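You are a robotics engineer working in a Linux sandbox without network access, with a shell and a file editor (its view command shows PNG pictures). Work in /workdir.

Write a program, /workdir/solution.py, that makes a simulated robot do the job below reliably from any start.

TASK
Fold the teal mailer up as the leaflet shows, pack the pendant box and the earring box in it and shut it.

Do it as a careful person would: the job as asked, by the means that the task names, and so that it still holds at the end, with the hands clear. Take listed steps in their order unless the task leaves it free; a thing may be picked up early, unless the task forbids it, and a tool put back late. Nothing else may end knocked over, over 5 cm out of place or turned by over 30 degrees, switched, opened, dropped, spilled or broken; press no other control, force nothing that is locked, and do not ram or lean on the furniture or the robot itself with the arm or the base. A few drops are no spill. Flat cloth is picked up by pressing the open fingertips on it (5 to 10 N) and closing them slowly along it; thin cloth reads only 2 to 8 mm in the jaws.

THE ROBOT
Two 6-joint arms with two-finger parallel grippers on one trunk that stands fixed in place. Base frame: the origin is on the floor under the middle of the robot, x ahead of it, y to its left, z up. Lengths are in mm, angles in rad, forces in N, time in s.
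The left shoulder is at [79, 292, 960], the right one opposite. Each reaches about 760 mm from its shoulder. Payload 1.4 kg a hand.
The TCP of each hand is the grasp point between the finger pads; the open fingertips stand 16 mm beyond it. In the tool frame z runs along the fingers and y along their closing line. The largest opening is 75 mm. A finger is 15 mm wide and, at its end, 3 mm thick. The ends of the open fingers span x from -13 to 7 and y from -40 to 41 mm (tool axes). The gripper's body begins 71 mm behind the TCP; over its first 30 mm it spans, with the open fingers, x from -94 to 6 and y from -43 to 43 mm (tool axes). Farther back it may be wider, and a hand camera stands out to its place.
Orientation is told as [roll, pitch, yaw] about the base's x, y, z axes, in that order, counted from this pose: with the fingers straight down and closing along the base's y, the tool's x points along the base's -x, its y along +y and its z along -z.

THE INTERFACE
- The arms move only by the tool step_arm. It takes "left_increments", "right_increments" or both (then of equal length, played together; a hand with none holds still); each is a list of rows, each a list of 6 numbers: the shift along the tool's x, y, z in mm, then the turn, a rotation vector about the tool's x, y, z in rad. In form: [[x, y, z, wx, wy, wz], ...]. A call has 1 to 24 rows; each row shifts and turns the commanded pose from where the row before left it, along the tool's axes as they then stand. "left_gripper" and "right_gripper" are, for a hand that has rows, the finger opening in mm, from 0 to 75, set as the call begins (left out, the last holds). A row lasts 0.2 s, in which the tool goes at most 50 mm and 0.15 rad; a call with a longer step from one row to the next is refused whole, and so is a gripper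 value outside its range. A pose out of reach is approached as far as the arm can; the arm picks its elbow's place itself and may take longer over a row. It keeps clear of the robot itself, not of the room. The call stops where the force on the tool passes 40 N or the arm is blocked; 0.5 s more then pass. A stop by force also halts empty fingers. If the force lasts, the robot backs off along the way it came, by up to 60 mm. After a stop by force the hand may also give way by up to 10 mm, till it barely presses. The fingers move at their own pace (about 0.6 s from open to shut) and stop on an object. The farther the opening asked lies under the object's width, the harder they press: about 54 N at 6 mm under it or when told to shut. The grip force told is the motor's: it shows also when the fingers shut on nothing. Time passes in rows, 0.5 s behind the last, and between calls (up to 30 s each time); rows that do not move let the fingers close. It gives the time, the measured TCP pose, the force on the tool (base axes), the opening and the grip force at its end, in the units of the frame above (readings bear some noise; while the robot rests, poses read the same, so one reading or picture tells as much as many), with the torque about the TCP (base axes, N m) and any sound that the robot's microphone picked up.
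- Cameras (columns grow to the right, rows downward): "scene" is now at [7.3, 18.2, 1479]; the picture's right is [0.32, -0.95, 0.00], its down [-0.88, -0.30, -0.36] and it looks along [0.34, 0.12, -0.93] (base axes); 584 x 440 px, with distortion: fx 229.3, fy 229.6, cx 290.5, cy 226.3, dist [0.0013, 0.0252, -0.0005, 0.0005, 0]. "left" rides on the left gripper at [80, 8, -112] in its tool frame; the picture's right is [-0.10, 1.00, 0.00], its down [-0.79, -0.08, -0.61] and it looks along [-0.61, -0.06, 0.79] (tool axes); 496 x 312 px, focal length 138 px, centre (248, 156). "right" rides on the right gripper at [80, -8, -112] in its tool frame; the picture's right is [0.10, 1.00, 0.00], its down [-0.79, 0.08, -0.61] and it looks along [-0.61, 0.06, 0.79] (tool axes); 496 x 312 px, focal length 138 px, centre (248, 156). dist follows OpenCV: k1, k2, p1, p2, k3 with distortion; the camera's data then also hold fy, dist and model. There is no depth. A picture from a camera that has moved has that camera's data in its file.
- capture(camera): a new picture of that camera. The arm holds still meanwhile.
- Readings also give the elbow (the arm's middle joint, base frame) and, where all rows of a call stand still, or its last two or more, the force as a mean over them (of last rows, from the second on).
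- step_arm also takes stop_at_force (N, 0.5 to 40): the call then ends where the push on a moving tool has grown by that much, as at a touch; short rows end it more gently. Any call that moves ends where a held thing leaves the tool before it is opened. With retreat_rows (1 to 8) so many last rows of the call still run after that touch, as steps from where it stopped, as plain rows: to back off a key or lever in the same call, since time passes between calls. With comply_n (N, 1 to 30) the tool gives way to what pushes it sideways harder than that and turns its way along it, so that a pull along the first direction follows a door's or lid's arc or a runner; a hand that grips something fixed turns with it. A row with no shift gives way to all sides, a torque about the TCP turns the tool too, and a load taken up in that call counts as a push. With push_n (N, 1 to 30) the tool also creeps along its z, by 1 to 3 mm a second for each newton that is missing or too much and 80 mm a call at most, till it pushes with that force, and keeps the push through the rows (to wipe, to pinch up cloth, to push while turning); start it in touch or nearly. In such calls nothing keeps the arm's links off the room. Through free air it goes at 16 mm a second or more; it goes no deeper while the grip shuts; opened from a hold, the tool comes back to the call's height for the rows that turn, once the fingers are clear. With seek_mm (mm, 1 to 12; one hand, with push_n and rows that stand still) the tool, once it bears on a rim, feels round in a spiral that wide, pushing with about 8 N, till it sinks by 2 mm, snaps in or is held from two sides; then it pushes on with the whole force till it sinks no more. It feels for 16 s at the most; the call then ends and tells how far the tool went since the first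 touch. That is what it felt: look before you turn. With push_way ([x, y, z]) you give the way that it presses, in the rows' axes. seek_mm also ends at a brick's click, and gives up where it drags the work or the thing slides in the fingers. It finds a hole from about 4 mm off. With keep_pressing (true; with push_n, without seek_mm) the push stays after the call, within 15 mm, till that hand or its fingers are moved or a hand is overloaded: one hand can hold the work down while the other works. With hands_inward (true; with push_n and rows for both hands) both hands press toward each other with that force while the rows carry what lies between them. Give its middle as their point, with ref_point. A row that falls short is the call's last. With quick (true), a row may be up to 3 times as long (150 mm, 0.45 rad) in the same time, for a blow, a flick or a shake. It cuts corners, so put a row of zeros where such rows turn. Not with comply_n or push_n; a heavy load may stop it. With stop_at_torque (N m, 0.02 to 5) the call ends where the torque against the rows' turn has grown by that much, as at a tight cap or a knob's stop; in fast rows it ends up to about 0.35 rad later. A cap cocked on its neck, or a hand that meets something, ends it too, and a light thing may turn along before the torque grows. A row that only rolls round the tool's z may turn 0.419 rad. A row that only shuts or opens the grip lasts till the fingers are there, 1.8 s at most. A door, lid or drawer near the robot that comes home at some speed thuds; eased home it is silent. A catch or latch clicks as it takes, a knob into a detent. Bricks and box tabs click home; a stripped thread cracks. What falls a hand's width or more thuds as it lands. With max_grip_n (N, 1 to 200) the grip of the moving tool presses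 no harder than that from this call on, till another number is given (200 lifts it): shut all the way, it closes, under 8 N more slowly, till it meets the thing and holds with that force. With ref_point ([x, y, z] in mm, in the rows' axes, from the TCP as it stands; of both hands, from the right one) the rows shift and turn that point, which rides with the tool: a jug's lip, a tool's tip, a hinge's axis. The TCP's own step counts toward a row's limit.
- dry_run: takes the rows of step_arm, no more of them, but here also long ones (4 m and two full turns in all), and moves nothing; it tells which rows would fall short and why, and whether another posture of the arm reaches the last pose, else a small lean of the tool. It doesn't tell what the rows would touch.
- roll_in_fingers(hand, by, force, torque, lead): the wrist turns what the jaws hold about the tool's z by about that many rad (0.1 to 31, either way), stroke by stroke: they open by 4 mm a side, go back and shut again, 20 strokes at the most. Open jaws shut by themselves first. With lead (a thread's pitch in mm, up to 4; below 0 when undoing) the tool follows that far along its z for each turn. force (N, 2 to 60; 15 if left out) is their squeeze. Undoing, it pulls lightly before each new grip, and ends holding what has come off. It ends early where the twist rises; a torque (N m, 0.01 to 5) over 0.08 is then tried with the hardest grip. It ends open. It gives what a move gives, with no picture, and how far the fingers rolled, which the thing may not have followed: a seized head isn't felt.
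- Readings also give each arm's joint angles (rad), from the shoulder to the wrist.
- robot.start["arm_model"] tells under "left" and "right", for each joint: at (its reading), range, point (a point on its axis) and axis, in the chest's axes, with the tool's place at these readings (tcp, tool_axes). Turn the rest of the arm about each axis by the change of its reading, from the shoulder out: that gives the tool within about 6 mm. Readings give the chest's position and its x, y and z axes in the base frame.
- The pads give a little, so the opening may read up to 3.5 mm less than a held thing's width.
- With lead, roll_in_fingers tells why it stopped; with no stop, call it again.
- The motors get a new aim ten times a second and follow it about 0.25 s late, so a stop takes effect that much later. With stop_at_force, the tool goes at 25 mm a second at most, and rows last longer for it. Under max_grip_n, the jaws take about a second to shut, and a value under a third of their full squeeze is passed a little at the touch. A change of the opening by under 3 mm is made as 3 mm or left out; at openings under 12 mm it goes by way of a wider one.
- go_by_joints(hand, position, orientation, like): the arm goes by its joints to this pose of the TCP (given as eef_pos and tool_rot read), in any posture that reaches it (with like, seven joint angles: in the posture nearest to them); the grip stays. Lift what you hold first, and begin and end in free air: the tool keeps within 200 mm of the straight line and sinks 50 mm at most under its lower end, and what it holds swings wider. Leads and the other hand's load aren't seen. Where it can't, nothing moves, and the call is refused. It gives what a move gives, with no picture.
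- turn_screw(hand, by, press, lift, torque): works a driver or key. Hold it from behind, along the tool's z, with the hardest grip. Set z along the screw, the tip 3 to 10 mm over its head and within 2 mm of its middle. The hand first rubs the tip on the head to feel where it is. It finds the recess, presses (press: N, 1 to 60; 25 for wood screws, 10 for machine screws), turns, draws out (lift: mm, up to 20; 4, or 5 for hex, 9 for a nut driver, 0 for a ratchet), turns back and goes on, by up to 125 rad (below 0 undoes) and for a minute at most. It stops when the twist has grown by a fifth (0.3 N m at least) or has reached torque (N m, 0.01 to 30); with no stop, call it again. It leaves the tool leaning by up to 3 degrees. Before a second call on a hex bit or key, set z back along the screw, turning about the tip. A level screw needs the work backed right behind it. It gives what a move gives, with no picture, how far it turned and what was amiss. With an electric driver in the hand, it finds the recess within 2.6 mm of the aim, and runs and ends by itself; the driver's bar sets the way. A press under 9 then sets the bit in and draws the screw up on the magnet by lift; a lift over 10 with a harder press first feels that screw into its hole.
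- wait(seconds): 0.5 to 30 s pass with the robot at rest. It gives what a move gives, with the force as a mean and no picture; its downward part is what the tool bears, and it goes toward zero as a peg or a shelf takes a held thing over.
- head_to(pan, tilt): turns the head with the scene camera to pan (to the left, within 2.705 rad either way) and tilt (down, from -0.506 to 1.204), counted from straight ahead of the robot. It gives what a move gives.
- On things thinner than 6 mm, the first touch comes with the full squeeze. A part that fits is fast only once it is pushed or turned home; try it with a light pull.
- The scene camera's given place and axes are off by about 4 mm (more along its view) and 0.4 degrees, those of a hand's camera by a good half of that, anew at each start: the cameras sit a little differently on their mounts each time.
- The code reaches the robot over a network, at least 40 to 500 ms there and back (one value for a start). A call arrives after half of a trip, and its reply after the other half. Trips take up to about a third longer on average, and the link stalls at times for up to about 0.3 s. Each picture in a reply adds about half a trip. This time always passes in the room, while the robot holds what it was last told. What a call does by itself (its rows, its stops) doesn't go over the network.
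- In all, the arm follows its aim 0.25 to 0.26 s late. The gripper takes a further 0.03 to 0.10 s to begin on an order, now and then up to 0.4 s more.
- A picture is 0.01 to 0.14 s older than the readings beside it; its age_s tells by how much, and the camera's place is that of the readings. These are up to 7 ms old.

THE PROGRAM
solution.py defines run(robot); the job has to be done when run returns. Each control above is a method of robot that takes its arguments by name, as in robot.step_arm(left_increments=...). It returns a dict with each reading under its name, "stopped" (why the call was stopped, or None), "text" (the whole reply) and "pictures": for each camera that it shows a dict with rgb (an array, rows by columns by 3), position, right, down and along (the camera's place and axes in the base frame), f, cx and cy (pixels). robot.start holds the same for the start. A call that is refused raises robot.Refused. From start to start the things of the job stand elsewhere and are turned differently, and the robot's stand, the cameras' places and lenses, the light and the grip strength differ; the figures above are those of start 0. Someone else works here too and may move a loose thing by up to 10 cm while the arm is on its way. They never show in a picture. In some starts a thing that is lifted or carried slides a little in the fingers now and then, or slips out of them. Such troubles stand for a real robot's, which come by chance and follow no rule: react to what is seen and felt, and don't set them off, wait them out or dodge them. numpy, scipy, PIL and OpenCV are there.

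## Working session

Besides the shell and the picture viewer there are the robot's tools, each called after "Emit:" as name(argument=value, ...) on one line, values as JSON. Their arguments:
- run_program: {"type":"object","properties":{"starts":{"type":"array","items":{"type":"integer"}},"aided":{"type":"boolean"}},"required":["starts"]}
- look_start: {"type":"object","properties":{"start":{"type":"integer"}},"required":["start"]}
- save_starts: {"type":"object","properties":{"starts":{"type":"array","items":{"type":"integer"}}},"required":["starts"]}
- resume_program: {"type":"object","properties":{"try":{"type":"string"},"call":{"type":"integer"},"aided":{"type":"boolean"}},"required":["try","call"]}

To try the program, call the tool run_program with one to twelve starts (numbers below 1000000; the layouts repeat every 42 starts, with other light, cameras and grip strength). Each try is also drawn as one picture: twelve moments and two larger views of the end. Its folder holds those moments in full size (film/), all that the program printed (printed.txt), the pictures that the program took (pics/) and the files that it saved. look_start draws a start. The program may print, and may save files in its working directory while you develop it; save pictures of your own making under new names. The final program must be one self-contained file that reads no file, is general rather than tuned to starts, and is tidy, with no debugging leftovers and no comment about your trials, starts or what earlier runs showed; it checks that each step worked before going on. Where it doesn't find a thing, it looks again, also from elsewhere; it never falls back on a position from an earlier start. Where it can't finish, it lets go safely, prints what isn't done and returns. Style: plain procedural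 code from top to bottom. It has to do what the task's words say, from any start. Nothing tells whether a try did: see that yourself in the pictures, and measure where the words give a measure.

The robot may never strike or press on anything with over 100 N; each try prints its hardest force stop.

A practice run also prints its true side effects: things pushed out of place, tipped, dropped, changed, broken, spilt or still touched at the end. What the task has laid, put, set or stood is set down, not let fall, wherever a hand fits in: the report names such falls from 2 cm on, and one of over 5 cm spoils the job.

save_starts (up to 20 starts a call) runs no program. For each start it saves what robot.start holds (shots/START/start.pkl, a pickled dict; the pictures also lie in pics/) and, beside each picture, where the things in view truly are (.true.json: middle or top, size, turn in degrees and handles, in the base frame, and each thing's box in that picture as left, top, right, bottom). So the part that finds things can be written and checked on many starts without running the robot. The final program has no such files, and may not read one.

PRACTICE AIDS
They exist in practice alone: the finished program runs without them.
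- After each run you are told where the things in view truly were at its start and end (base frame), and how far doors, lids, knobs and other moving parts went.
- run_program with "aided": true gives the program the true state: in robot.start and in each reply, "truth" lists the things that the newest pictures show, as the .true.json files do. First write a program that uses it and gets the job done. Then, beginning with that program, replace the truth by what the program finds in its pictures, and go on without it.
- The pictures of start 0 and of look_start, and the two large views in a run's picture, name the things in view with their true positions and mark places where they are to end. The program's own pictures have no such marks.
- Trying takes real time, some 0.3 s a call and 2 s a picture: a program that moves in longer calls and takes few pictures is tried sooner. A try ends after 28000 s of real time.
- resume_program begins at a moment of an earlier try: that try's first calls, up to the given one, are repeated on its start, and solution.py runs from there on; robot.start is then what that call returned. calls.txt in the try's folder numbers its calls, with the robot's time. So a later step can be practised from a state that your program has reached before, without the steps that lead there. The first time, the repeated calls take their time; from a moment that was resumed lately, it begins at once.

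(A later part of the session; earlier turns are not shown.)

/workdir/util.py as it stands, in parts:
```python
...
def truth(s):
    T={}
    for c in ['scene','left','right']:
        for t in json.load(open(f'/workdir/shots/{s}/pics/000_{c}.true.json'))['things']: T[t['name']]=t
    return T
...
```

View /workdir/tmp/a.png

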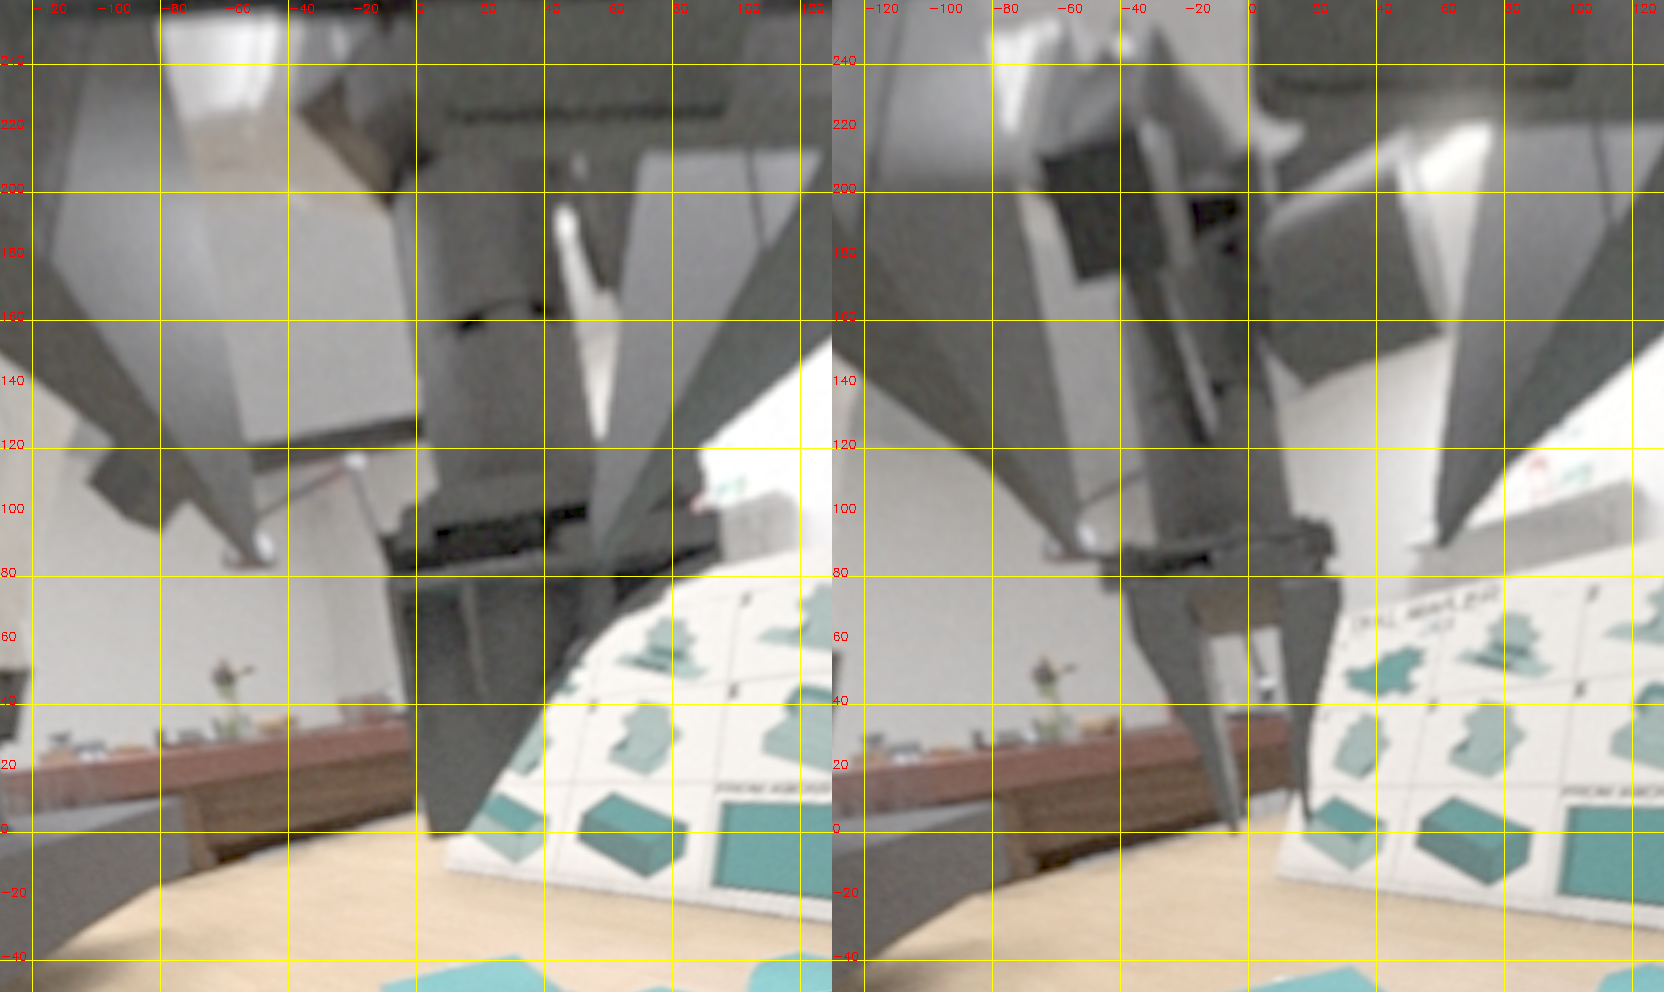

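```bash
cd /workdir; ls; wc -l *.py
```

```text
__pycache__
cal0.py
colfit.py
e1.py
e2.py
e3.py
fake.py
fit0.py
lib.py
mk.sh
mont.py
pics
prim.py
runs
shots
solution.py
spheres.npy
start0
tmp
util.py
   27 cal0.py
   37 colfit.py
   18 e1.py
   23 e2.py
   31 e3.py
   33 fake.py
   48 fit0.py
  104 lib.py
   15 mont.py
   58 prim.py
  183 solution.py
   27 util.py
  604 total
```

```bash
cd /workdir; cat lib.py; cat prim.py; cat mk.sh
```

```text
import numpy as np, cv2, time, pickle
from scipy.spatial.transform import Rotation as Rot
np.set_printoptions(precision=1,suppress=True,linewidth=200)
R0=np.diag([-1.,1,-1])
HANDS=('left','right')
def rot(rpy): return Rot.from_euler('xyz',rpy).as_matrix()@R0
def expm(v): return cv2.Rodrigues(np.asarray(v,float))[0]
def logm(R): return Rot.from_matrix(R).as_rotvec()
def unit(v): v=np.asarray(v,float); return v/np.linalg.norm(v)
def pose(R,p):
    T=np.eye(4);T[:3,:3]=R;T[:3,3]=p;return T
def inv(T): return pose(T[:3,:3].T,-T[:3,:3].T@T[:3,3])
def axes(z,x):
    z=unit(z);x=unit(np.asarray(x,float)-z*np.dot(x,z));return np.stack([x,np.cross(z,x),z],1)
def Rz(a): return expm([0,0,a])
def app(T,P): return np.asarray(P,float)@T[:3,:3].T+T[:3,3]
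J=[0,1,3,4,5,6]
def arm_model(start,h):
    m=start['arm_model'][h]; C=np.array(start['chest axes']).T; c=np.array(start['chest position'])
    return dict(at=np.array(m['at'])[J],lim=np.array(m['range'])[J],pt=np.array(m['point'])[J]@C.T+c,
      ax=np.array([unit(a) for a in np.array(m['axis'])[J]])@C.T,T=pose(C@Rot.from_matrix(np.array(m['tool_axes']).T).as_matrix(),C@np.array(m['tcp'])+c))
def fk(m,q,full=False):
    R=np.eye(3);t=np.zeros(3);A=[];P=[]
    for i in range(6):
        A.append(R@m['ax'][i]);P.append(R@m['pt'][i]+t)
        E=expm(m['ax'][i]*(q[i]-m['at'][i]))
        t=t+R@(m['pt'][i]-E@m['pt'][i]);R=R@E
    T=pose(R,t)@m['T']
    if full: return T,np.array(A),np.array(P)
    return T
def ik(m,T,q,it=40,clip=True):
    q=np.array(q,float)
    for _ in range(it):
        F,A,P=fk(m,q,True)
        e=np.r_[T[:3,3]-F[:3,3],200*cv2.Rodrigues(T[:3,:3]@F[:3,:3].T)[0].ravel()]
        if np.linalg.norm(e)<.2: break
        Jm=np.vstack([np.cross(A,F[:3,3]-P).T,200*A.T])
        d=np.linalg.solve(Jm.T@Jm+20*np.eye(6),Jm.T@e)
        q=q+d*min(1,.5/np.abs(d).max())
        if clip: q=np.clip(q,m['lim'][:,0],m['lim'][:,1])
    return q,np.linalg.norm(e)
S={}
def init(robot):
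    S['robot']=robot;S['r']=robot.start;S['log']=[]
    S['cmd']={h:read(h) for h in HANDS}
    S['truth']={}; import sys; sys.stdout=open('out.txt','w',buffering=1)
    note(robot.start)
def note(r):
    if 'left_eef_pos' in r: S['r']=r
    if r.get('truth'): S['seen']=r['truth']
    for t in r.get('truth') or []: S['truth'][t['name']]=t
    return r
def read(h,r=None):
    r=r or S['r']; return pose(rot(r[h+'_tool_rot']),r[h+'_eef_pos'])
def joints(h): return np.array(S['r'][h+'_joint angles'])[J]
def between(A,B,n):
    rv=logm(A[:3,:3].T@B[:3,:3])
    return [pose(A[:3,:3]@expm(rv*k/n),A[:3,3]+(B[:3,3]-A[:3,3])*k/n) for k in range(1,n+1)]
def nsteps(A,B,v,w):
    return int(max(np.linalg.norm(B[:3,3]-A[:3,3])/v,np.linalg.norm(logm(A[:3,:3].T@B[:3,:3]))/w)+.999) or 1
def move(left=None,right=None,v=30,w=.12,hold=0,quiet=False,**k):
    paths={}
    for h,g in(('left',left),('right',right)):
        if g is not None: paths[h]=[S['cmd'][h]]+(list(g) if isinstance(g,list) else [g])
    L=max(len(p) for p in paths.values())
    for p in paths.values(): p+= [p[-1]]*(L-len(p))
    seq={h:[p[0]] for h,p in paths.items()}
    for i in range(L-1):
        n=max(nsteps(p[i],p[i+1],v,w) for p in paths.values())
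        for h,p in paths.items(): seq[h]+=between(p[i],p[i+1],n)
    for h in seq: seq[h]+=[seq[h][-1]]*hold
    N=len(seq[h])-1
    for a in range(0,N,24):
        args={}
        for h,s in seq.items():
            rows=[]
            for i in range(a,min(a+24,N)):
                D=inv(s[i])@s[i+1]; rows.append([float(x) for x in np.r_[D[:3,3],logm(D[:3,:3])]])
            args[h+'_increments']=rows; S['cmd'][h]=s[min(a+24,N)]
        r=note(S['robot'].step_arm(**args,**k))
        if r['stopped'] or 'out of reach' in r['text']:
            print('STOPPED',r['stopped'],[l for l in r['text'].split('\n') if 'reach' in l])
            for h in seq: S['cmd'][h]=read(h)
            break
    if not quiet:
        for h in seq:
            T=read(h);C=seq[h][-1]
            print(' ',r['clock'],h,'cmd',app(inv(S.get('M',np.eye(4))),C[:3,3]),'err',(T[:3,3]-C[:3,3])@S.get('M',np.eye(4))[:3,:3],np.degrees(logm(T[:3,:3]@C[:3,:3].T)),'F',np.array(r[h+'_force'])@S.get('M',np.eye(4))[:3,:3],'w',r[h+'_width'],[l for l in r['text'].split('\n') if 'sound' in l or 'hear' in l or 'short' in l])
    return r
def snap(c,tag=''):
    r=note(S['robot'].capture(camera=c))
    S['log'].append(dict(tag=tag,cam=c,pic=r['pictures'][c],truth=r.get('truth'),r={k:v for k,v in S['r'].items() if k!='pictures'},cmd=dict(S['cmd'])))
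    return r['pictures'][c]
def dump(): pickle.dump(S['log'],open('log.pkl','wb'))
def true_M():
    T=S['truth'];m=T['teal mailer'];c=np.array(m['centre']);a=np.radians(m['yaw'])
    if 'teal mailer tuck flap' in T and abs(T['teal mailer tuck flap']['centre'][2]-741)<1:
        v=np.array(T['teal mailer tuck flap']['centre'])-c; b=np.arctan2(v[1],v[0])-np.pi/2
        if abs(a-b)<.02: a=b
    return pose(Rz(a),[c[0],c[1],740])
def angles(tag=''):
    T={t['name']:t for t in S['seen']}
    m=T.get('teal mailer')
    print('ANG',tag,m and (m['centre'],m['yaw'],m['tilt']),{''.join(w[0] for w in n.split()[2:]):t['now'] for n,t in sorted(T.items()) if abs(t.get('now',0))>.4})
from lib import *
CAL={15:{'left':([-0.72,0.49,-0.15,-6.33,-1.51,1.38],[-14.91,2.55,-0.59]),'right':([-0.46,1.88,-1.9,8.06,-1.18,5.46],[15.06,-8.56,-3.76])}}
TIP=12.3
def setup(robot,start0,cal):
    init(robot)
    S['arm']={h:arm_model(start0,h) for h in HANDS}
    S['cal']={h:(np.array(cal[h][0])/100,np.array(cal[h][1])) for h in HANDS}
    S['q']={h:joints(h) for h in HANDS}
    S['F']=true_M()
    S['goal']={h:actual(h) for h in HANDS}
def to_true(h,T,q):
    m=S['arm'][h];dq,t=S['cal'][h];q=ik(m,T,q,clip=False)[0]
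    return pose(np.eye(3),t)@fk(m,q+dq)
def actual(h):
    "tip pose in the mailer frame"
    return inv(S['F'])@to_true(h,read(h),joints(h))@pose(np.eye(3),[0,0,TIP])
def to_read(h,T):
    m=S['arm'][h];dq,t=S['cal'][h]
    q,e=ik(m,pose(np.eye(3),-t)@S['F']@T@pose(np.eye(3),[0,0,-TIP]),S['q'][h]+dq,clip=False)
    q=q-dq;mg=np.minimum(q-m['lim'][:,0],m['lim'][:,1]-q)
    if e>1 or mg.min()<.02: raise Exception(f'unreachable {h} {T[:3,3]} e={e:.1f} q={np.degrees(q)}')
    S['q'][h]=q
    return fk(m,q)
def P(p,yaw,pitch=0,roll=0):
    "tip at p; yaw (deg) = direction of the hand's back (-x) in the mailer frame; pitch>0: fingers point toward that direction; roll>0: fingers point to its left"
    return pose(Rz(np.radians(yaw))@expm([np.radians(roll),0,0])@expm([0,-np.radians(pitch),0])@R0,p)
def L(p,yaw,toward=0,lean=0):
    "tip at p; the wrist leans by lean (deg) toward the direction toward"
    a=np.radians(toward)
    return pose(expm(np.radians(lean)*np.array([-np.sin(a),np.cos(a),0]))@Rz(np.radians(yaw))@R0,p)
def go(left=None,right=None,v=30,w=.12,hold=0,say=True,**k):
    paths={h:[S['goal'][h]]+(list(g) if isinstance(g,list) else [g]) for h,g in(('left',left),('right',right)) if g is not None}
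    L=max(len(p) for p in paths.values())
    for p in paths.values(): p+=[p[-1]]*(L-len(p))
    seq={h:[] for h in paths}
    for i in range(L-1):
        n=max(nsteps(p[i],p[i+1],v,w) for p in paths.values())
        for h,p in paths.items(): seq[h]+=between(p[i],p[i+1],n)
    r=move(**{h:[to_read(h,T) for T in s] for h,s in seq.items()},v=49,w=.148,hold=hold,quiet=True,**k)
    if 'out of reach' in r['text']: dump();raise Exception('short')
    for h in seq:
        S['goal'][h]=actual(h) if r['stopped'] else seq[h][-1]
        if say:
            A=actual(h);G=seq[h][-1]
            print(f"{r['clock']:6.1f}",h[0],'goal',G[:3,3],'is',A[:3,3],'rot',np.degrees(logm(A[:3,:3]@G[:3,:3].T)),'F',np.array(r[h+'_force'])@S['F'][:3,:3],'w',r[h+'_width'],*[l for l in r['text'].split('\n') if 'sound' in l or 'hear' in l or 'click' in l])
    return r
def look(c='scene',tag=''):
    snap(c,tag);angles(tag)
def sh(T,d): return pose(T[:3,:3],T[:3,3]+d)
def ground(h,T):
    T=T.copy();T[2,3]=8
    go(**{h:T},say=False)
    while True:
        T=sh(T,[0,0,-4]);go(**{h:T},say=False);z=actual(h)[2,3]
        if z-T[2,3]>4.2: break
    print('ground',h,round(z,1),S['r'][h+'_force'])
    T[2,3]=z-.5;go(**{h:T},say=False)
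    return z
#!/bin/bash
# usage: mk.sh exp.py [libs]
cd /workdir; f=$1; shift; cat lib.py "$@" $f | grep -v '^from \(lib\|vis\|prim\) import' > solution.py; python3 -m py_compile solution.py
```

View /workdir/start0/pics/000_scene.png

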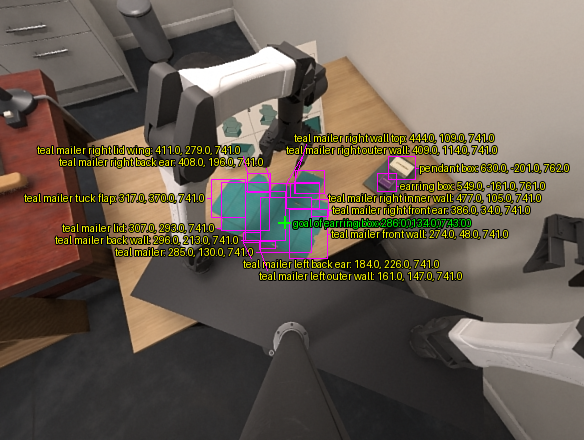

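```bash
cd /workdir; for f in util.py fit0.py cal0.py colfit.py fake.py e3.py mont.py; do echo "#### $f"; cat $f; done; ls runs; ls shots/15 shots/15/pics
```

```text
#### util.py
import json,pickle,cv2,numpy as np
def truth(s):
    T={}
    for c in ['scene','left','right']:
        for t in json.load(open(f'/workdir/shots/{s}/pics/000_{c}.true.json'))['things']: T[t['name']]=t
    return T
def start(s): return pickle.load(open(f'/workdir/shots/{s}/start.pkl','rb'))
def mpose(T):
    m=T['teal mailer']; c=np.array(m['centre'])
    if 'teal mailer tuck flap' in T:
        v=np.array(T['teal mailer tuck flap']['centre'])-c; a=np.arctan2(v[1],v[0])-np.pi/2
    else: a=np.radians(m['yaw'])
    return c,a
def Rz(a): return np.array([[np.cos(a),-np.sin(a),0],[np.sin(a),np.cos(a),0],[0,0,1]])
def proj(p,P):
    d=np.asarray(P,float)-p['position']
    x=d@np.asarray(p['right']);y=d@np.asarray(p['down']);z=d@np.asarray(p['along'])
    x=x/z;y=y/z
    if 'dist' in p:
        k1,k2,p1,p2,k3=p['dist'][:5]; r=x*x+y*y; g=1+k1*r+k2*r*r+k3*r**3
        x,y=x*g+2*p1*x*y+p2*(r+2*x*x),y*g+p1*(r+2*y*y)+2*p2*x*y
    return np.stack([p['cx']+p['f']*x,p['cy']+p.get('fy',p['f'])*y],-1)
def rect(p,c,a,x0,x1,y0,y1,sc,z=742.5):
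    X,Y=np.meshgrid(np.arange(x0,x1,1/sc),np.arange(y1,y0,-1/sc))
    P=np.stack([X,Y,X*0],-1)@Rz(a).T+[c[0],c[1],z]
    uv=proj(p,P).astype(np.float32)
    return cv2.remap(p['rgb'],uv[...,0],uv[...,1],cv2.INTER_CUBIC)
#### fit0.py
from lib import *
from util import proj
from scipy.optimize import least_squares
from scipy.ndimage import map_coordinates
half=[(0,-104),(7,-107),(10,-114),(90,-114),(90,-112),(112,-112),(137,-97.5),(137,-54),None,(137,-52),(156.3,-52),(156.3,-48.5),(224,-45.5),(224,-10),None,(224,10),(224,45.5),(156.3,48.5),(156.3,52),(137,52),None,(137,54),(137,97.5),(112,112),(92,112),None,(100,122),(120,138),(136,159),(136,186),(82,205),(82,214),None,(77,214),(77,252),(72,265),(59,270),(0,270)]
P=[];N=[]
for a,b in zip(half,half[1:]):
    if a is None or b is None: continue
    a=np.array(a,float);b=np.array(b,float);L=np.linalg.norm(b-a)
    if L<8: continue
    n=int(L/4);d=(b-a)/L
    for t in np.linspace(2,L-2,n):
        p=a+d*t;P+=[[p[0],p[1],3],[-p[0],p[1],3]];N+=[[d[1],-d[0],0],[-d[1],-d[0],0]]
P=np.array(P);N=np.array(N)
def camT(p): return pose(Rot.from_matrix(np.stack([p['right'],p['down'],p['along']],1)).as_matrix(),p['position'])
def pr(p,C,X):
    d=app(inv(C),X);z=np.maximum(d[...,2:],1);return d[...,:2]/z*p['f']+[p['cx'],p['cy']]
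def fit(p,C,off=0):
    im=cv2.GaussianBlur(p['rgb'].astype(np.float32),(0,0),.7)
    t=((im[...,1]+im[...,2])/2-im[...,0])/(im.sum(-1)+30)*3
    lum=im.mean(-1)
    for rng in (22,14,8,4,3,3):
        X=P.copy(); X[:,2]=np.where(((C[:3,3]-P)*N).sum(1)>0,.5,3)
        u=pr(p,C,X);u2=pr(p,C,X+np.cross([0,0,1],N));tn=u2-u;tn/=np.linalg.norm(tn,axis=1,keepdims=True)+1e-9
        n=np.stack([tn[:,1],-tn[:,0]],1);n*=np.sign(((pr(p,C,X+N)-u)*n).sum(1))[:,None]
        s=np.arange(-rng-3,rng+3.1,.5);Q=u[:,None]+s[None,:,None]*n[:,None]-off
        v=map_coordinates(t,[Q[...,1],Q[...,0]],order=1,cval=np.nan)
        l=map_coordinates(im[...,0],[Q[...,1],Q[...,0]],order=1,cval=np.nan)
        g=np.where((v[:,:-12]>.15)&(v[:,12:]<-.1),l[:,8:-4]-l[:,4:-8],0);g=np.nan_to_num(g)
        k=g.argmax(1);ok=(g.max(1)>10)&(app(inv(C),X)[:,2]>20)
        w=np.clip(g-.6*g.max(1,keepdims=True),0,None)*(np.abs(np.arange(g.shape[1])-k[:,None])<5)
        d=(w*s[6:-6]).sum(1)/(w.sum(1)+1e-9)
        tgt=u+d[:,None]*n
        f=lambda x:((pr(p,C@pose(expm(x[:3]/200),x[3:]),X[ok])-tgt[ok])*n[ok]).sum(1)
        r=least_squares(lambda x:np.r_[f(x),x*.03],np.zeros(6),loss='cauchy',f_scale=max(.4,rng/6))
        C=C@pose(expm(r.x[:3]/200),r.x[3:])
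    return C,ok.sum(),np.median(np.abs(f(r.x)))
if __name__=='__main__':
  import sys
  L=pickle.load(open(sys.argv[1]+'/log.pkl','rb'));out=[]
  for e in L:
    S['truth']={t['name']:t for t in e['truth']}
    if 'teal mailer' not in S['truth']: continue
    M=true_M();p=e['pic'];C0=inv(M)@camT(p);C,n,res=fit(p,C0)
    h=e['cam'];T0=inv(M)@read(h,e['r']);T=C@inv(C0)@T0
    print(h,n,round(res,2),M[:2,3],'dp',M[:3,:3]@(T[:3,3]-T0[:3,3]),'dR',np.degrees(M[:3,:3]@logm(T[:3,:3]@T0[:3,:3].T)),'tool',np.degrees(logm(T0[:3,:3].T@T[:3,:3])),np.degrees(np.array(e['r'][h+'_joint angles'])[J]).astype(int))
    out.append(dict(e,C=C,M=M,n=n,res=res))
  pickle.dump(out,open('tmp/cal_'+sys.argv[1].split('/')[-1]+'.pkl','wb'))
#### cal0.py
from fit0 import *
import util,sys
D=pickle.load(open('tmp/cal_007_start15.pkl','rb'));st=util.start(15)
def grav(m,q):
    T,A,Pp=fk(m,q,True)
    ms=[(1,(Pp[1]+Pp[2])/2,1.4),(2,(Pp[2]+Pp[3])/2,1.0),(3,Pp[4],.45),(4,Pp[5],.4),(5,app(T,[-44,0,-110]),.7)]
    return np.array([sum(np.cross(c-Pp[i],[0,0,-9.81*w])@A[i] for k,c,w in ms if k>=i) for i in range(6)])/1000
for h in HANDS:
    m=arm_model(st,h);E=[e for e in D if e['cam']==h]
    if h=='right': E=E[:11]+E[12:13]+E[14:]
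    qs=[np.array(e['r'][h+'_joint angles'])[J] for e in E]
    print(h,'fk-read',np.array([fk(m,q)[:3,3]-read(h,e['r'])[:3,3] for q,e in zip(qs,E)]).std(0))
    G=[grav(m,q) for q in qs]
    Qc=[ik(m,e['cmd'][h],q)[0]-q for q,e in zip(qs,E)]
    for mode in range(4):
        def f(x):
            o=[]
            for e,q,g,dq in zip(E,qs,G,Qc):
                T0=read(h,e['r']);K=inv(T0)@camT(e['pic'])
                d=x[:6]/100+(mode>=1)*x[12:18]/100*g+(mode==2)*x[18:24]*dq+(mode==3)*x[18:24]/100*np.tanh(g*3)
                T=fk(m,q+d)@inv(fk(m,q))@T0@K@pose(expm(x[6:9]/100),x[9:12])@inv(K)
                Tt=pose(np.eye(3),-x[24:27])@e['M']@e['C']@inv(K)
                o.append(np.r_[T[:3,3]-Tt[:3,3],150*logm(T[:3,:3]@Tt[:3,:3].T)])
            return np.array(o)
        r=least_squares(lambda x:np.r_[f(x).ravel(),x[:6]*.1,x[6:9]*2,x[9:12]*.4,x[12:24]*.2,x[24:]*.1],np.zeros(27))
        np.set_printoptions(precision=2)
        print(mode,f(r.x).std(0),'\n   ',r.x[:6],r.x[6:12],r.x[12:18],r.x[18:24],r.x[24:])
#### colfit.py
from lib import *
import util,re
from scipy.optimize import least_squares
st=util.start(15);m={h:arm_model(st,h) for h in HANDS}
def frames(m,q):
    "frames of upper arm, forearm, wrist link, yaw link, tool"
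    T,A,P=fk(m,q,True);F=[]
    u=unit(P[2]-P[1]);F.append(pose(np.stack([u,A[1],np.cross(u,A[1])],1),P[2]))
    u=unit(P[3]-P[2]);F.append(pose(np.stack([u,A[2],np.cross(u,A[2])],1),P[3]))
    u=A[4]*(1 if m['ax'][0][2]<0 else -1);F.append(pose(np.stack([u,A[3],np.cross(u,A[3])],1),P[4]))
    z=T[:3,2];F.append(pose(np.stack([u,np.cross(z,u),z],1),P[5]))
    F.append(T);return np.array(F)
SP=[(0,0,0,0,50),(1,-190,0,15,40),(1,-130,0,10,35),(1,-70,0,5,35),(1,0,0,0,40),(1,0,25,0,30),(1,0,-25,0,30),(2,0,0,0,35),(2,15,0,0,35),(2,-35,0,35,35),(3,0,0,-30,35),(3,0,0,10,33),
 (4,-44,0,-110,35),(4,-75,25,-80,22),(4,-75,-25,-80,22),(4,-10,25,-80,22),(4,-10,-25,-80,22),(4,-20,45,-50,22),(4,-20,-45,-50,22),(4,-5,38,0,12),(4,-5,-38,0,12),(4,85,0,-118,22),(4,35,0,-122,8)]
LK=np.array([s[0] for s in SP]);X0=np.array([s[1:] for s in SP],float)
def centres(F,X): G=np.take(F,LK,axis=-3);return np.einsum('...kij,kj->...ki',G[...,:3,:3],X[:,:3])+G[...,:3,3]
def gap(FL,FR,X):
    a=centres(FL,X);b=centres(FR,X)
    return (np.linalg.norm(a[...,:,None,:]-b[...,None,:,:],axis=-1)-X[:,3,None]-X[None,:,3]).min((-1,-2))
if __name__=='__main__':
    D=pickle.load(open('runs/014_start15/dry.pkl','rb'));B=[];body=[]
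    for Q,t in D:
        k=[(int(a),w,float(s)) for a,w,s in re.findall(r'\(row (\d+): (.*?); short by ([\d.]+)',t)]
        if not k: continue
        r,w,s=min(k)
        if r<6: continue
        if len(Q)==2 and 'other arm' in w: B.append([frames(m[h],(Q[h][r-1]+Q[h][r-2])/2) for h in HANDS])
        if len(Q)==1 and 'body' in w:
            h=list(Q)[0];body.append(frames(m[h],(Q[h][r-1]+Q[h][r-2])/2))
    B=np.array(B);print(B.shape);g=gap(B[:,0],B[:,1],X0);print(np.percentile(g,[2,10,50,90,98]))
    r=least_squares(lambda x:np.r_[gap(B[:,0],B[:,1],X0+x.reshape(-1,4)),.3*x],np.zeros(X0.size),loss='soft_l1',f_scale=4,max_nfev=40)
    X=X0+r.x.reshape(-1,4);print(np.percentile(gap(B[:,0],B[:,1],X),[2,10,50,90,98]));print(np.c_[LK,X].round().astype(int).tolist())
    np.save('spheres.npy',X)
    c=centres(np.array(body),X)
    for z0,z1 in ((830,900),(850,900),(870,900),(800,900)):
        dz=np.maximum(np.maximum(z0-c[...,2],c[...,2]-z1),0)
        x=np.where(dz<X[:,3],c[...,0]-np.sqrt(np.maximum(X[:,3]**2-dz**2,0)),999)[:,7:].min(1);print(z0,z1,np.percentile(x,[10,30,50,70,90]))
#### fake.py
"ideal dummy robot: checks reach and arm-arm gap of solution.py offline"
import sys,runpy,os,json
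from lib import *
import util,colfit
X=np.load('/workdir/spheres.npy')
class Fake:
    class Refused(Exception): pass
    def __init__(s,n):
        s.start=util.start(n);s.start['truth']=list(util.truth(n).values())+[dict(t,now=50) for t in util.truth(9).values() if 'now' in t and t['name']!='teal mailer tuck flap']
        s.m={h:arm_model(s.start,h) for h in HANDS};s.T={h:read(h,s.start) for h in HANDS};s.q={h:s.m[h]['at'] for h in HANDS};s.n=0;s.w={h:75 for h in HANDS}
    def reply(s):
        r=dict(stopped=None,text='',clock=s.n)
        for h in HANDS:
            r[h+'_eef_pos']=s.T[h][:3,3]*1;r[h+'_tool_rot']=Rot.from_matrix(s.T[h][:3,:3]@R0.T).as_euler('xyz');r[h+'_force']=[0,0,0];r[h+'_width']=s.w[h];r[h+'_joint angles']=np.insert(s.q[h],2,0)
            r[h+'_eef_pos'][2]=max(r[h+'_eef_pos'][2],s.floor[h])
        return r
    floor={'left':750,'right':762}
    def step_arm(s,**k):
        s.n+=1;g=999;pl=999
        for i in range(max(len(k.get(h+'_increments',[])) for h in HANDS)):
            for h in HANDS:
                if h+'_increments' in k:
                    r=k[h+'_increments'][i];s.T[h]=s.T[h]@pose(expm(r[3:]),r[:3]);s.q[h],e=ik(s.m[h],s.T[h],s.q[h]);s.w[h]=k.get(h+'_gripper',s.w[h])
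                    if e>1: print('call',s.n,h,'IK',e,np.degrees(s.q[h]),file=sys.stderr)
            F=[colfit.frames(s.m[h],s.q[h]) for h in HANDS];g=min(g,colfit.gap(*F,X))
            for f in F:
                c=colfit.centres(f,X)[7:];pl=min(pl,(np.hypot(np.maximum(c[:,0]-165,0),np.maximum(np.abs(c[:,2]-865)-35,0))-X[7:,3]).min())
        if g<15 or pl<10: print('call',s.n,'gap',round(g),'plate',round(pl),file=sys.stderr)
        return s.reply()
    def wait(s,**k): return s.reply()
    def capture(s,camera): return dict(pictures=s.start['pictures'],truth=s.start['truth'])
f=Fake(int(sys.argv[1]));os.chdir('/workdir/tmp');os.environ['FAKE']='1'
runpy.run_path('/workdir/solution.py')['run'](f)
#### e3.py
from lib import *
def run(robot):
    init(robot);rng=np.random.default_rng(1);out=[]
    m={h:arm_model(robot.start,h) for h in HANDS}
    t0=time.time()
    def rows(seq):
        return [[float(x) for x in np.r_[D[:3,3],logm(D[:3,:3])]] for D in (inv(a)@b for a,b in zip(seq,seq[1:]))]
    while len(out)<700 and time.time()-t0<500:
        solo=len(out)%5==0
        c=rng.uniform([330,-80,760],[480,120,850]);seq={};Q={};ok=True
        d=Rz(rng.uniform(-1.2,1.2))@[0,1,rng.uniform(-.2,.2)]
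        for h,s in (('left',1),('right',-1)):
            if solo and (h=='left')!=(len(out)%10==0): continue
            a=rng.uniform(0,6.28);lean=rng.uniform(0,.7) if rng.random()<.7 else rng.uniform(0,1.4)
            R=expm(lean*np.array([np.cos(a),np.sin(a),0]))@rot([0,0,-s*.6+rng.uniform(-2,2)])
            p=c+rng.normal(0,15,3)
            A,B=pose(R,p+s*d*170),pose(R,p-s*d*10)
            if solo: y=rng.uniform(-100,250)*s;A,B=pose(R,[420,y,c[2]]),pose(R,[150,y,c[2]])
            seq[h]=[read(h)]+between(read(h),A,4)+between(A,B,20)
            q=joints(h);Q[h]=[]
            for T in seq[h][1:]:
                q,e=ik(m[h],T,q);Q[h].append(q)
                if e>1 and not(solo and len(Q[h])>12): ok=False;break
            if not ok: break
        if not ok: continue
        try: r=robot.dry_run(**{h+'_increments':rows(s) for h,s in seq.items()})
        except robot.Refused as e: print(e);continue
        out.append((Q,r['text']))
        if len(out)<12: print(r['text'][:400])
    print(len(out),time.time()-t0)
    pickle.dump(out,open('dry.pkl','wb'))
#### mont.py
import sys,cv2,numpy as np,glob
def mont(files,out,cols=3,sc=1.0,gamma=1.0):
    ims=[]
    for f in files:
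        i=cv2.imread(f)
        i=(255*(i/255.)**gamma).astype(np.uint8)
        i=cv2.resize(i,None,fx=sc,fy=sc,interpolation=cv2.INTER_CUBIC if sc>1 else cv2.INTER_AREA)
        cv2.putText(i,f.split('/')[-1][:-4],(3,14),0,.5,(0,255,255),1); ims.append(i)
    H=max(i.shape[0] for i in ims);W=max(i.shape[1] for i in ims)
    rows=(len(ims)+cols-1)//cols
    M=np.zeros((rows*H,cols*W,3),np.uint8)
    for k,i in enumerate(ims): M[k//cols*H:k//cols*H+i.shape[0],k%cols*W:k%cols*W+i.shape[1]]=i
    cv2.imwrite(out,M)
if __name__=='__main__':
    mont(sys.argv[4:],'/workdir/tmp/a.png',int(sys.argv[1]),float(sys.argv[2]),float(sys.argv[3]))
004_start14
005_start2
006_start15
006_start2
007_start15
008_start15
009_start15
010_start15
011_start15
012_start15
013_start15
014_start15
015_start15
016_start15
shots/15:
pics
start.pkl

shots/15/pics:
000_left.json
000_left.png
000_left.true.json
000_right.json
000_right.png
000_right.true.json
000_scene.json
000_scene.png
000_scene.true.json
```

```bash
cd /workdir; cat > tmp/lay.py <<'E'
import sys; sys.path.insert(0,'/workdir')
from util import *
import numpy as np
for s in list(range(42)):
    T=truth(s)
    m=T.get('teal mailer')
    names=[n for n in T if not n.startswith('teal')]
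    def f(n):
        t=T.get(n)
        return '-' if t is None else f"{t['centre'][0]:.0f},{t['centre'][1]:.0f},{t.get('yaw',0):.0f}"
    print(s,f('teal mailer'),'|',f('order board'),'|',f('pendant box'),'|',f('earring box'),'|',[ (n,f(n)) for n in names if n not in('order board','pendant box','earring box')])
E
python3 tmp/lay.py
```

```text
0 285,130,-8 | - | 630,-201,67 | 549,-161,67 | []
1 372,20,-30 | - | 717,-149,91 | 627,-146,91 | []
2 351,150,-73 | 417,-240,-97 | 373,-235,-94 | 462,-246,-94 | []
3 360,166,-58 | 340,-203,-128 | 304,-175,-125 | 375,-231,-125 | []
4 350,74,-48 | - | 696,-38,166 | 670,-124,166 | []
5 401,195,-84 | - | 521,-166,151 | 473,-242,151 | []
6 353,25,-29 | - | 591,-166,-50 | 663,-112,-50 | []
7 350,20,-60 | - | 623,-125,-64 | 706,-91,-64 | []
8 271,140,-34 | - | 631,-19,83 | 543,-5,83 | [('mailer leaflet', '518,498,-45')]
9 311,123,-55 | - | 586,-140,-39 | 646,-73,-39 | []
10 327,35,-63 | - | 607,-185,-72 | 694,-161,-72 | []
11 251,101,-23 | - | 604,-80,-152 | 641,-162,-152 | []
12 372,84,-42 | - | 634,-142,-128 | 702,-201,-128 | []
13 375,57,-65 | - | 712,-126,7 | 706,-36,7 | []
14 362,-5,-28 | - | 555,-218,-52 | 629,-167,-52 | []
15 446,45,-75 | - | 646,-106,-159 | 674,-192,-159 | [('mailer leaflet', '601,436,-47')]
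16 331,112,-9 | - | 599,-118,-10 | 620,-30,-10 | []
17 416,91,-36 | - | 623,-149,-48 | 693,-93,-48 | [('mailer leaflet', '631,390,-40')]
18 326,109,-78 | - | 600,-114,-16 | 629,-29,-16 | []
19 351,82,-61 | - | 647,-109,-115 | 727,-151,-115 | []
20 436,-36,-19 | - | 691,-254,-58 | 769,-211,-58 | []
21 439,67,-11 | - | 622,-218,-73 | 710,-196,-73 | [('nail brush', '185,822,-45')]
22 389,6,-57 | - | 726,-259,72 | 642,-227,72 | [('nail brush', '185,751,-45')]
23 398,44,-64 | - | 700,-108,169 | 679,-195,169 | []
24 329,103,-39 | - | 666,-120,34 | 619,-43,34 | []
25 305,92,-75 | - | 485,-141,-91 | 575,-148,-91 | []
26 334,66,-80 | - | 669,-146,127 | 595,-196,127 | []
27 492,124,-7 | - | 725,-145,7 | 719,-55,7 | []
28 366,82,-67 | - | 650,-120,-123 | 722,-174,-123 | []
29 448,69,-51 | - | 745,-151,116 | 662,-186,116 | []
30 279,146,-19 | - | 486,-63,-89 | 576,-66,-89 | []
31 373,104,-30 | - | 625,-212,12 | 611,-123,12 | []
32 280,71,-44 | - | 604,-146,58 | 530,-95,58 | []
33 357,122,-47 | - | 653,-26,148 | 602,-99,148 | []
34 409,157,-18 | - | 639,-91,-50 | 711,-37,-50 | []
35 353,47,-57 | - | 623,-154,-21 | 660,-72,-21 | []
36 341,59,-49 | - | 717,-253,34 | 671,-175,34 | []
37 380,134,-12 | - | 635,-24,120 | 555,-64,120 | []
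38 400,17,-20 | - | 659,-139,124 | 582,-185,124 | []
39 416,74,-62 | - | 714,-33,119 | 634,-73,119 | []
40 300,110,-34 | - | 538,-154,-49 | 609,-99,-49 | []
41 442,131,-74 | 498,-228,74 | 541,-240,77 | 455,-215,77 | []
```

```bash
cd /workdir; ls tmp | head -50; ls runs/016_start15 runs/016_start15/pics | head -60; cat runs/016_start15/out.txt | tail -40; cat e2.py
```

```text
a.png
b.png
cal_007_start15.pkl
lay.py
log.pkl
m0.png
m1.png
m2.png
m3.png
m4.png
out.txt
runs/016_start15:
calls.txt
film
film.png
log.pkl
out.txt
pics
printed.txt
solution.py

runs/016_start15/pics:
000_left.json
000_left.png
000_right.json
000_right.png
000_scene.json
000_scene.png
014_left.json
014_left.png
016_left.json
016_left.png
018_left.json
018_left.png
021_left.json
021_left.png
023_left.json
023_left.png
025_left.json
025_left.png
027_left.json
027_left.png
038_left.json
038_left.png
040_left.json
040_left.png
042_left.json
042_left.png
044_left.json
044_left.png
046_left.json
046_left.png
049_left.json
049_left.png
051_left.json
051_left.png
053_left.json
053_left.png
055_left.json
055_left.png
057_left.json
057_left.png
060_left.json
060_left.png
062_left.json
062_left.png
065_left.json
065_left.png
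068_left.json
068_left.png
070_left.json
  31.0 l goal [-118.2  -72.     7. ] is [-138.5  -73.1    3.7] rot [-0.1  4.7 -1.4] F [-5.2  1.4 -0.9] w 0.0
      ear 4.0
  32.1 l goal [-117.5  -72.    10. ] is [-138.1  -73.3    6.7] rot [-0.1  4.8 -1.4] F [-4.5  0.8 -0.6] w 0.0
      ear 7.7
  33.2 l goal [-116.6  -72.    13. ] is [-137.2  -73.4   10.8] rot [-0.   4.8 -1.5] F [-5.2  1.  -1. ] w 0.0
      ear 12.4
  34.2 l goal [-115.2  -72.    17. ] is [-136.2  -73.7   14.5] rot [-0.1  4.9 -1.4] F [-6.   1.9 -0.9] w 0.0
      ear 17.2
  35.3 l goal [-113.3  -72.    21. ] is [-134.8  -73.5   18.4] rot [-0.2  4.9 -1.4] F [-5.6  1.2 -0.7] w 0.0
      ear 22.1
  36.4 l goal [-110.2  -72.    26. ] is [-132.4  -73.7   24.2] rot [-0.3  5.1 -1.5] F [-5.6  0.6  0. ] w 0.0
      ear 29.7
  37.6 l goal [-106.2  -72.    31. ] is [-129.2  -74.    29.1] rot [-0.3  5.2 -1.6] F [-6.5  1.3  1.6] w 0.0
      ear 37.1
  38.6 l goal [-150.  -72.   35.] is [-151.6  -73.8   33.1] rot [-0.4  1.1  0.8] F [ 0.5  1.  -1.4] w 0.0
ANG  ([446.0, 48.0, 742.0], -75.0, 0) {'lfe': 13.5}
  39.7 l goal [-130.  -72.    8.] is [-139.2  -74.5    8.2] rot [-0.2  1.7 -1. ] F [-4.2 -0.7  1.6] w 0.0
  41.5 l goal [-112.  -72.   22.] is [-138.5  -80.6   10.7] rot [-1.5  7.3  0.7] F [-5.5  0.8  0.9] w 0.0
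ANG in ([446.0, 48.0, 742.0], -74.0, 0) {'lfe': 14.2}
ANG out ([449.0, 47.0, 742.0], -76.0, 0) {'lfe': 17.2}
  45.3 l goal [-100.  -72.   22.] is [-138.4  -82.6    7.4] rot [-1.5 10.4  0.9] F [-8.5  2.9  0.4] w 0.0
ANG in ([447.0, 49.0, 742.0], -74.0, 0) {'lfe': 9.8}
ANG out ([451.0, 48.0, 742.0], -76.0, 0) {'lfe': 16.5}
  49.0 l goal [-90. -72.  22.] is [-136.7  -86.2    5. ] rot [-2.  12.9  0.6] F [-10.5   1.5   0.3] w 0.0
ANG in ([446.0, 50.0, 742.0], -73.0, 0) {'lfe': 5.3}
ANG out ([448.0, 50.0, 742.0], -73.0, 0) {'lfe': 14.5}
  52.8 l goal [-80. -72.  22.] is [-135.1  -91.7    3.2] rot [-2.9 14.6  0.6] F [-11.9   2.    0.1] w 0.0
ANG in ([448.0, 50.0, 742.0], -73.0, 0) {'lfe': 3.2}
ANG out ([456.0, 46.0, 742.0], -76.0, 0) {'lfe': 14.5}
  56.6 l goal [-70. -72.  22.] is [-131.5  -91.7    1.5] rot [-3.  16.1 -0.2] F [-13.1   0.8   2. ] w 0.0
ANG in ([452.0, 48.0, 742.0], -73.0, 0) {'lfe': 0.6}
ANG out ([455.0, 45.0, 742.0], -74.0, 0) {'lfe': 13.8}
  60.6 l goal [-60. -72.  18.] is [-62.7 -73.7  15.1] rot [-0.1  1.1 -0.2] F [ 1.2  2.4 -2.2] w 0.0
ANG in ([455.0, 46.0, 742.0], -74.0, 0) {'lfe': 13.3}
ANG out ([455.0, 46.0, 742.0], -74.0, 0) {'lfe': 12.6}
  64.5 l goal [-50. -72.  18.] is [-53.1 -73.6  14.1] rot [-0.2  1.2 -0.3] F [ 1.5  2.2 -1. ] w 0.0
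ANG in ([455.0, 46.0, 742.0], -74.0, 0) {'lfe': 12.3}
ANG out ([456.0, 46.0, 742.0], -74.0, 0) {'lfe': 12.3}
ANG  ([456.0, 46.0, 742.0], -74.0, 0) {'lfe': 12.2}
ANG  ([456.0, 48.0, 742.0], -74.0, 0) {'lfe': 11.8}
from prim import *
def run(robot):
    setup(robot,robot.start,CAL[15])
    go(left=P([-170,-100,100],70),right=L([120,-60,100],150,0,20),left_gripper=0,right_gripper=0,say=False)
    go(left=L([-150,-75,30],90),right=L([80,-75,20],170,-20,35),say=False)
    go(right=L([80,-75,-3],170,-20,35),hold=2)
    for pre,lean in ((9,0),(20,0),(20,-15),(20,20),(30,0)):
        print('preload',pre,'lean',lean)
        go(left=L([-155,-72,30],90,180,lean),say=False)
        z=ground('left',L([-144,-72,-2],90,180,lean))
        for dz in (1,3,5,7,9,12,15,19,23,28,33):
            go(left=L([-90-np.sqrt(49**2-dz**2)+pre,-72,z+dz],90,180,lean),hold=1,v=8);snap('left');a=S['truth']['teal mailer left front ear']['now'];print('      ear',a)
            if dz>6 and a<2: break
        else: break
    else: return
    go(left=L([-150,-72,35],90));look('left')
    go(left=[L([-150,-72,8],90),L([-130,-72,8],90)])
    for x in (-112,-100,-90,-80,-70,-60,-50):
        go(left=[L([-120,-72,15],90),L([x,-72,22 if x<-65 else 18],90,200,25)],hold=1,v=15);look('left','in')
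        go(left=L([-135,-72,12],90),hold=1,say=False);look('left','out')
    note(robot.wait(seconds=10));look('left')
    note(robot.wait(seconds=30));look()
    dump()
```

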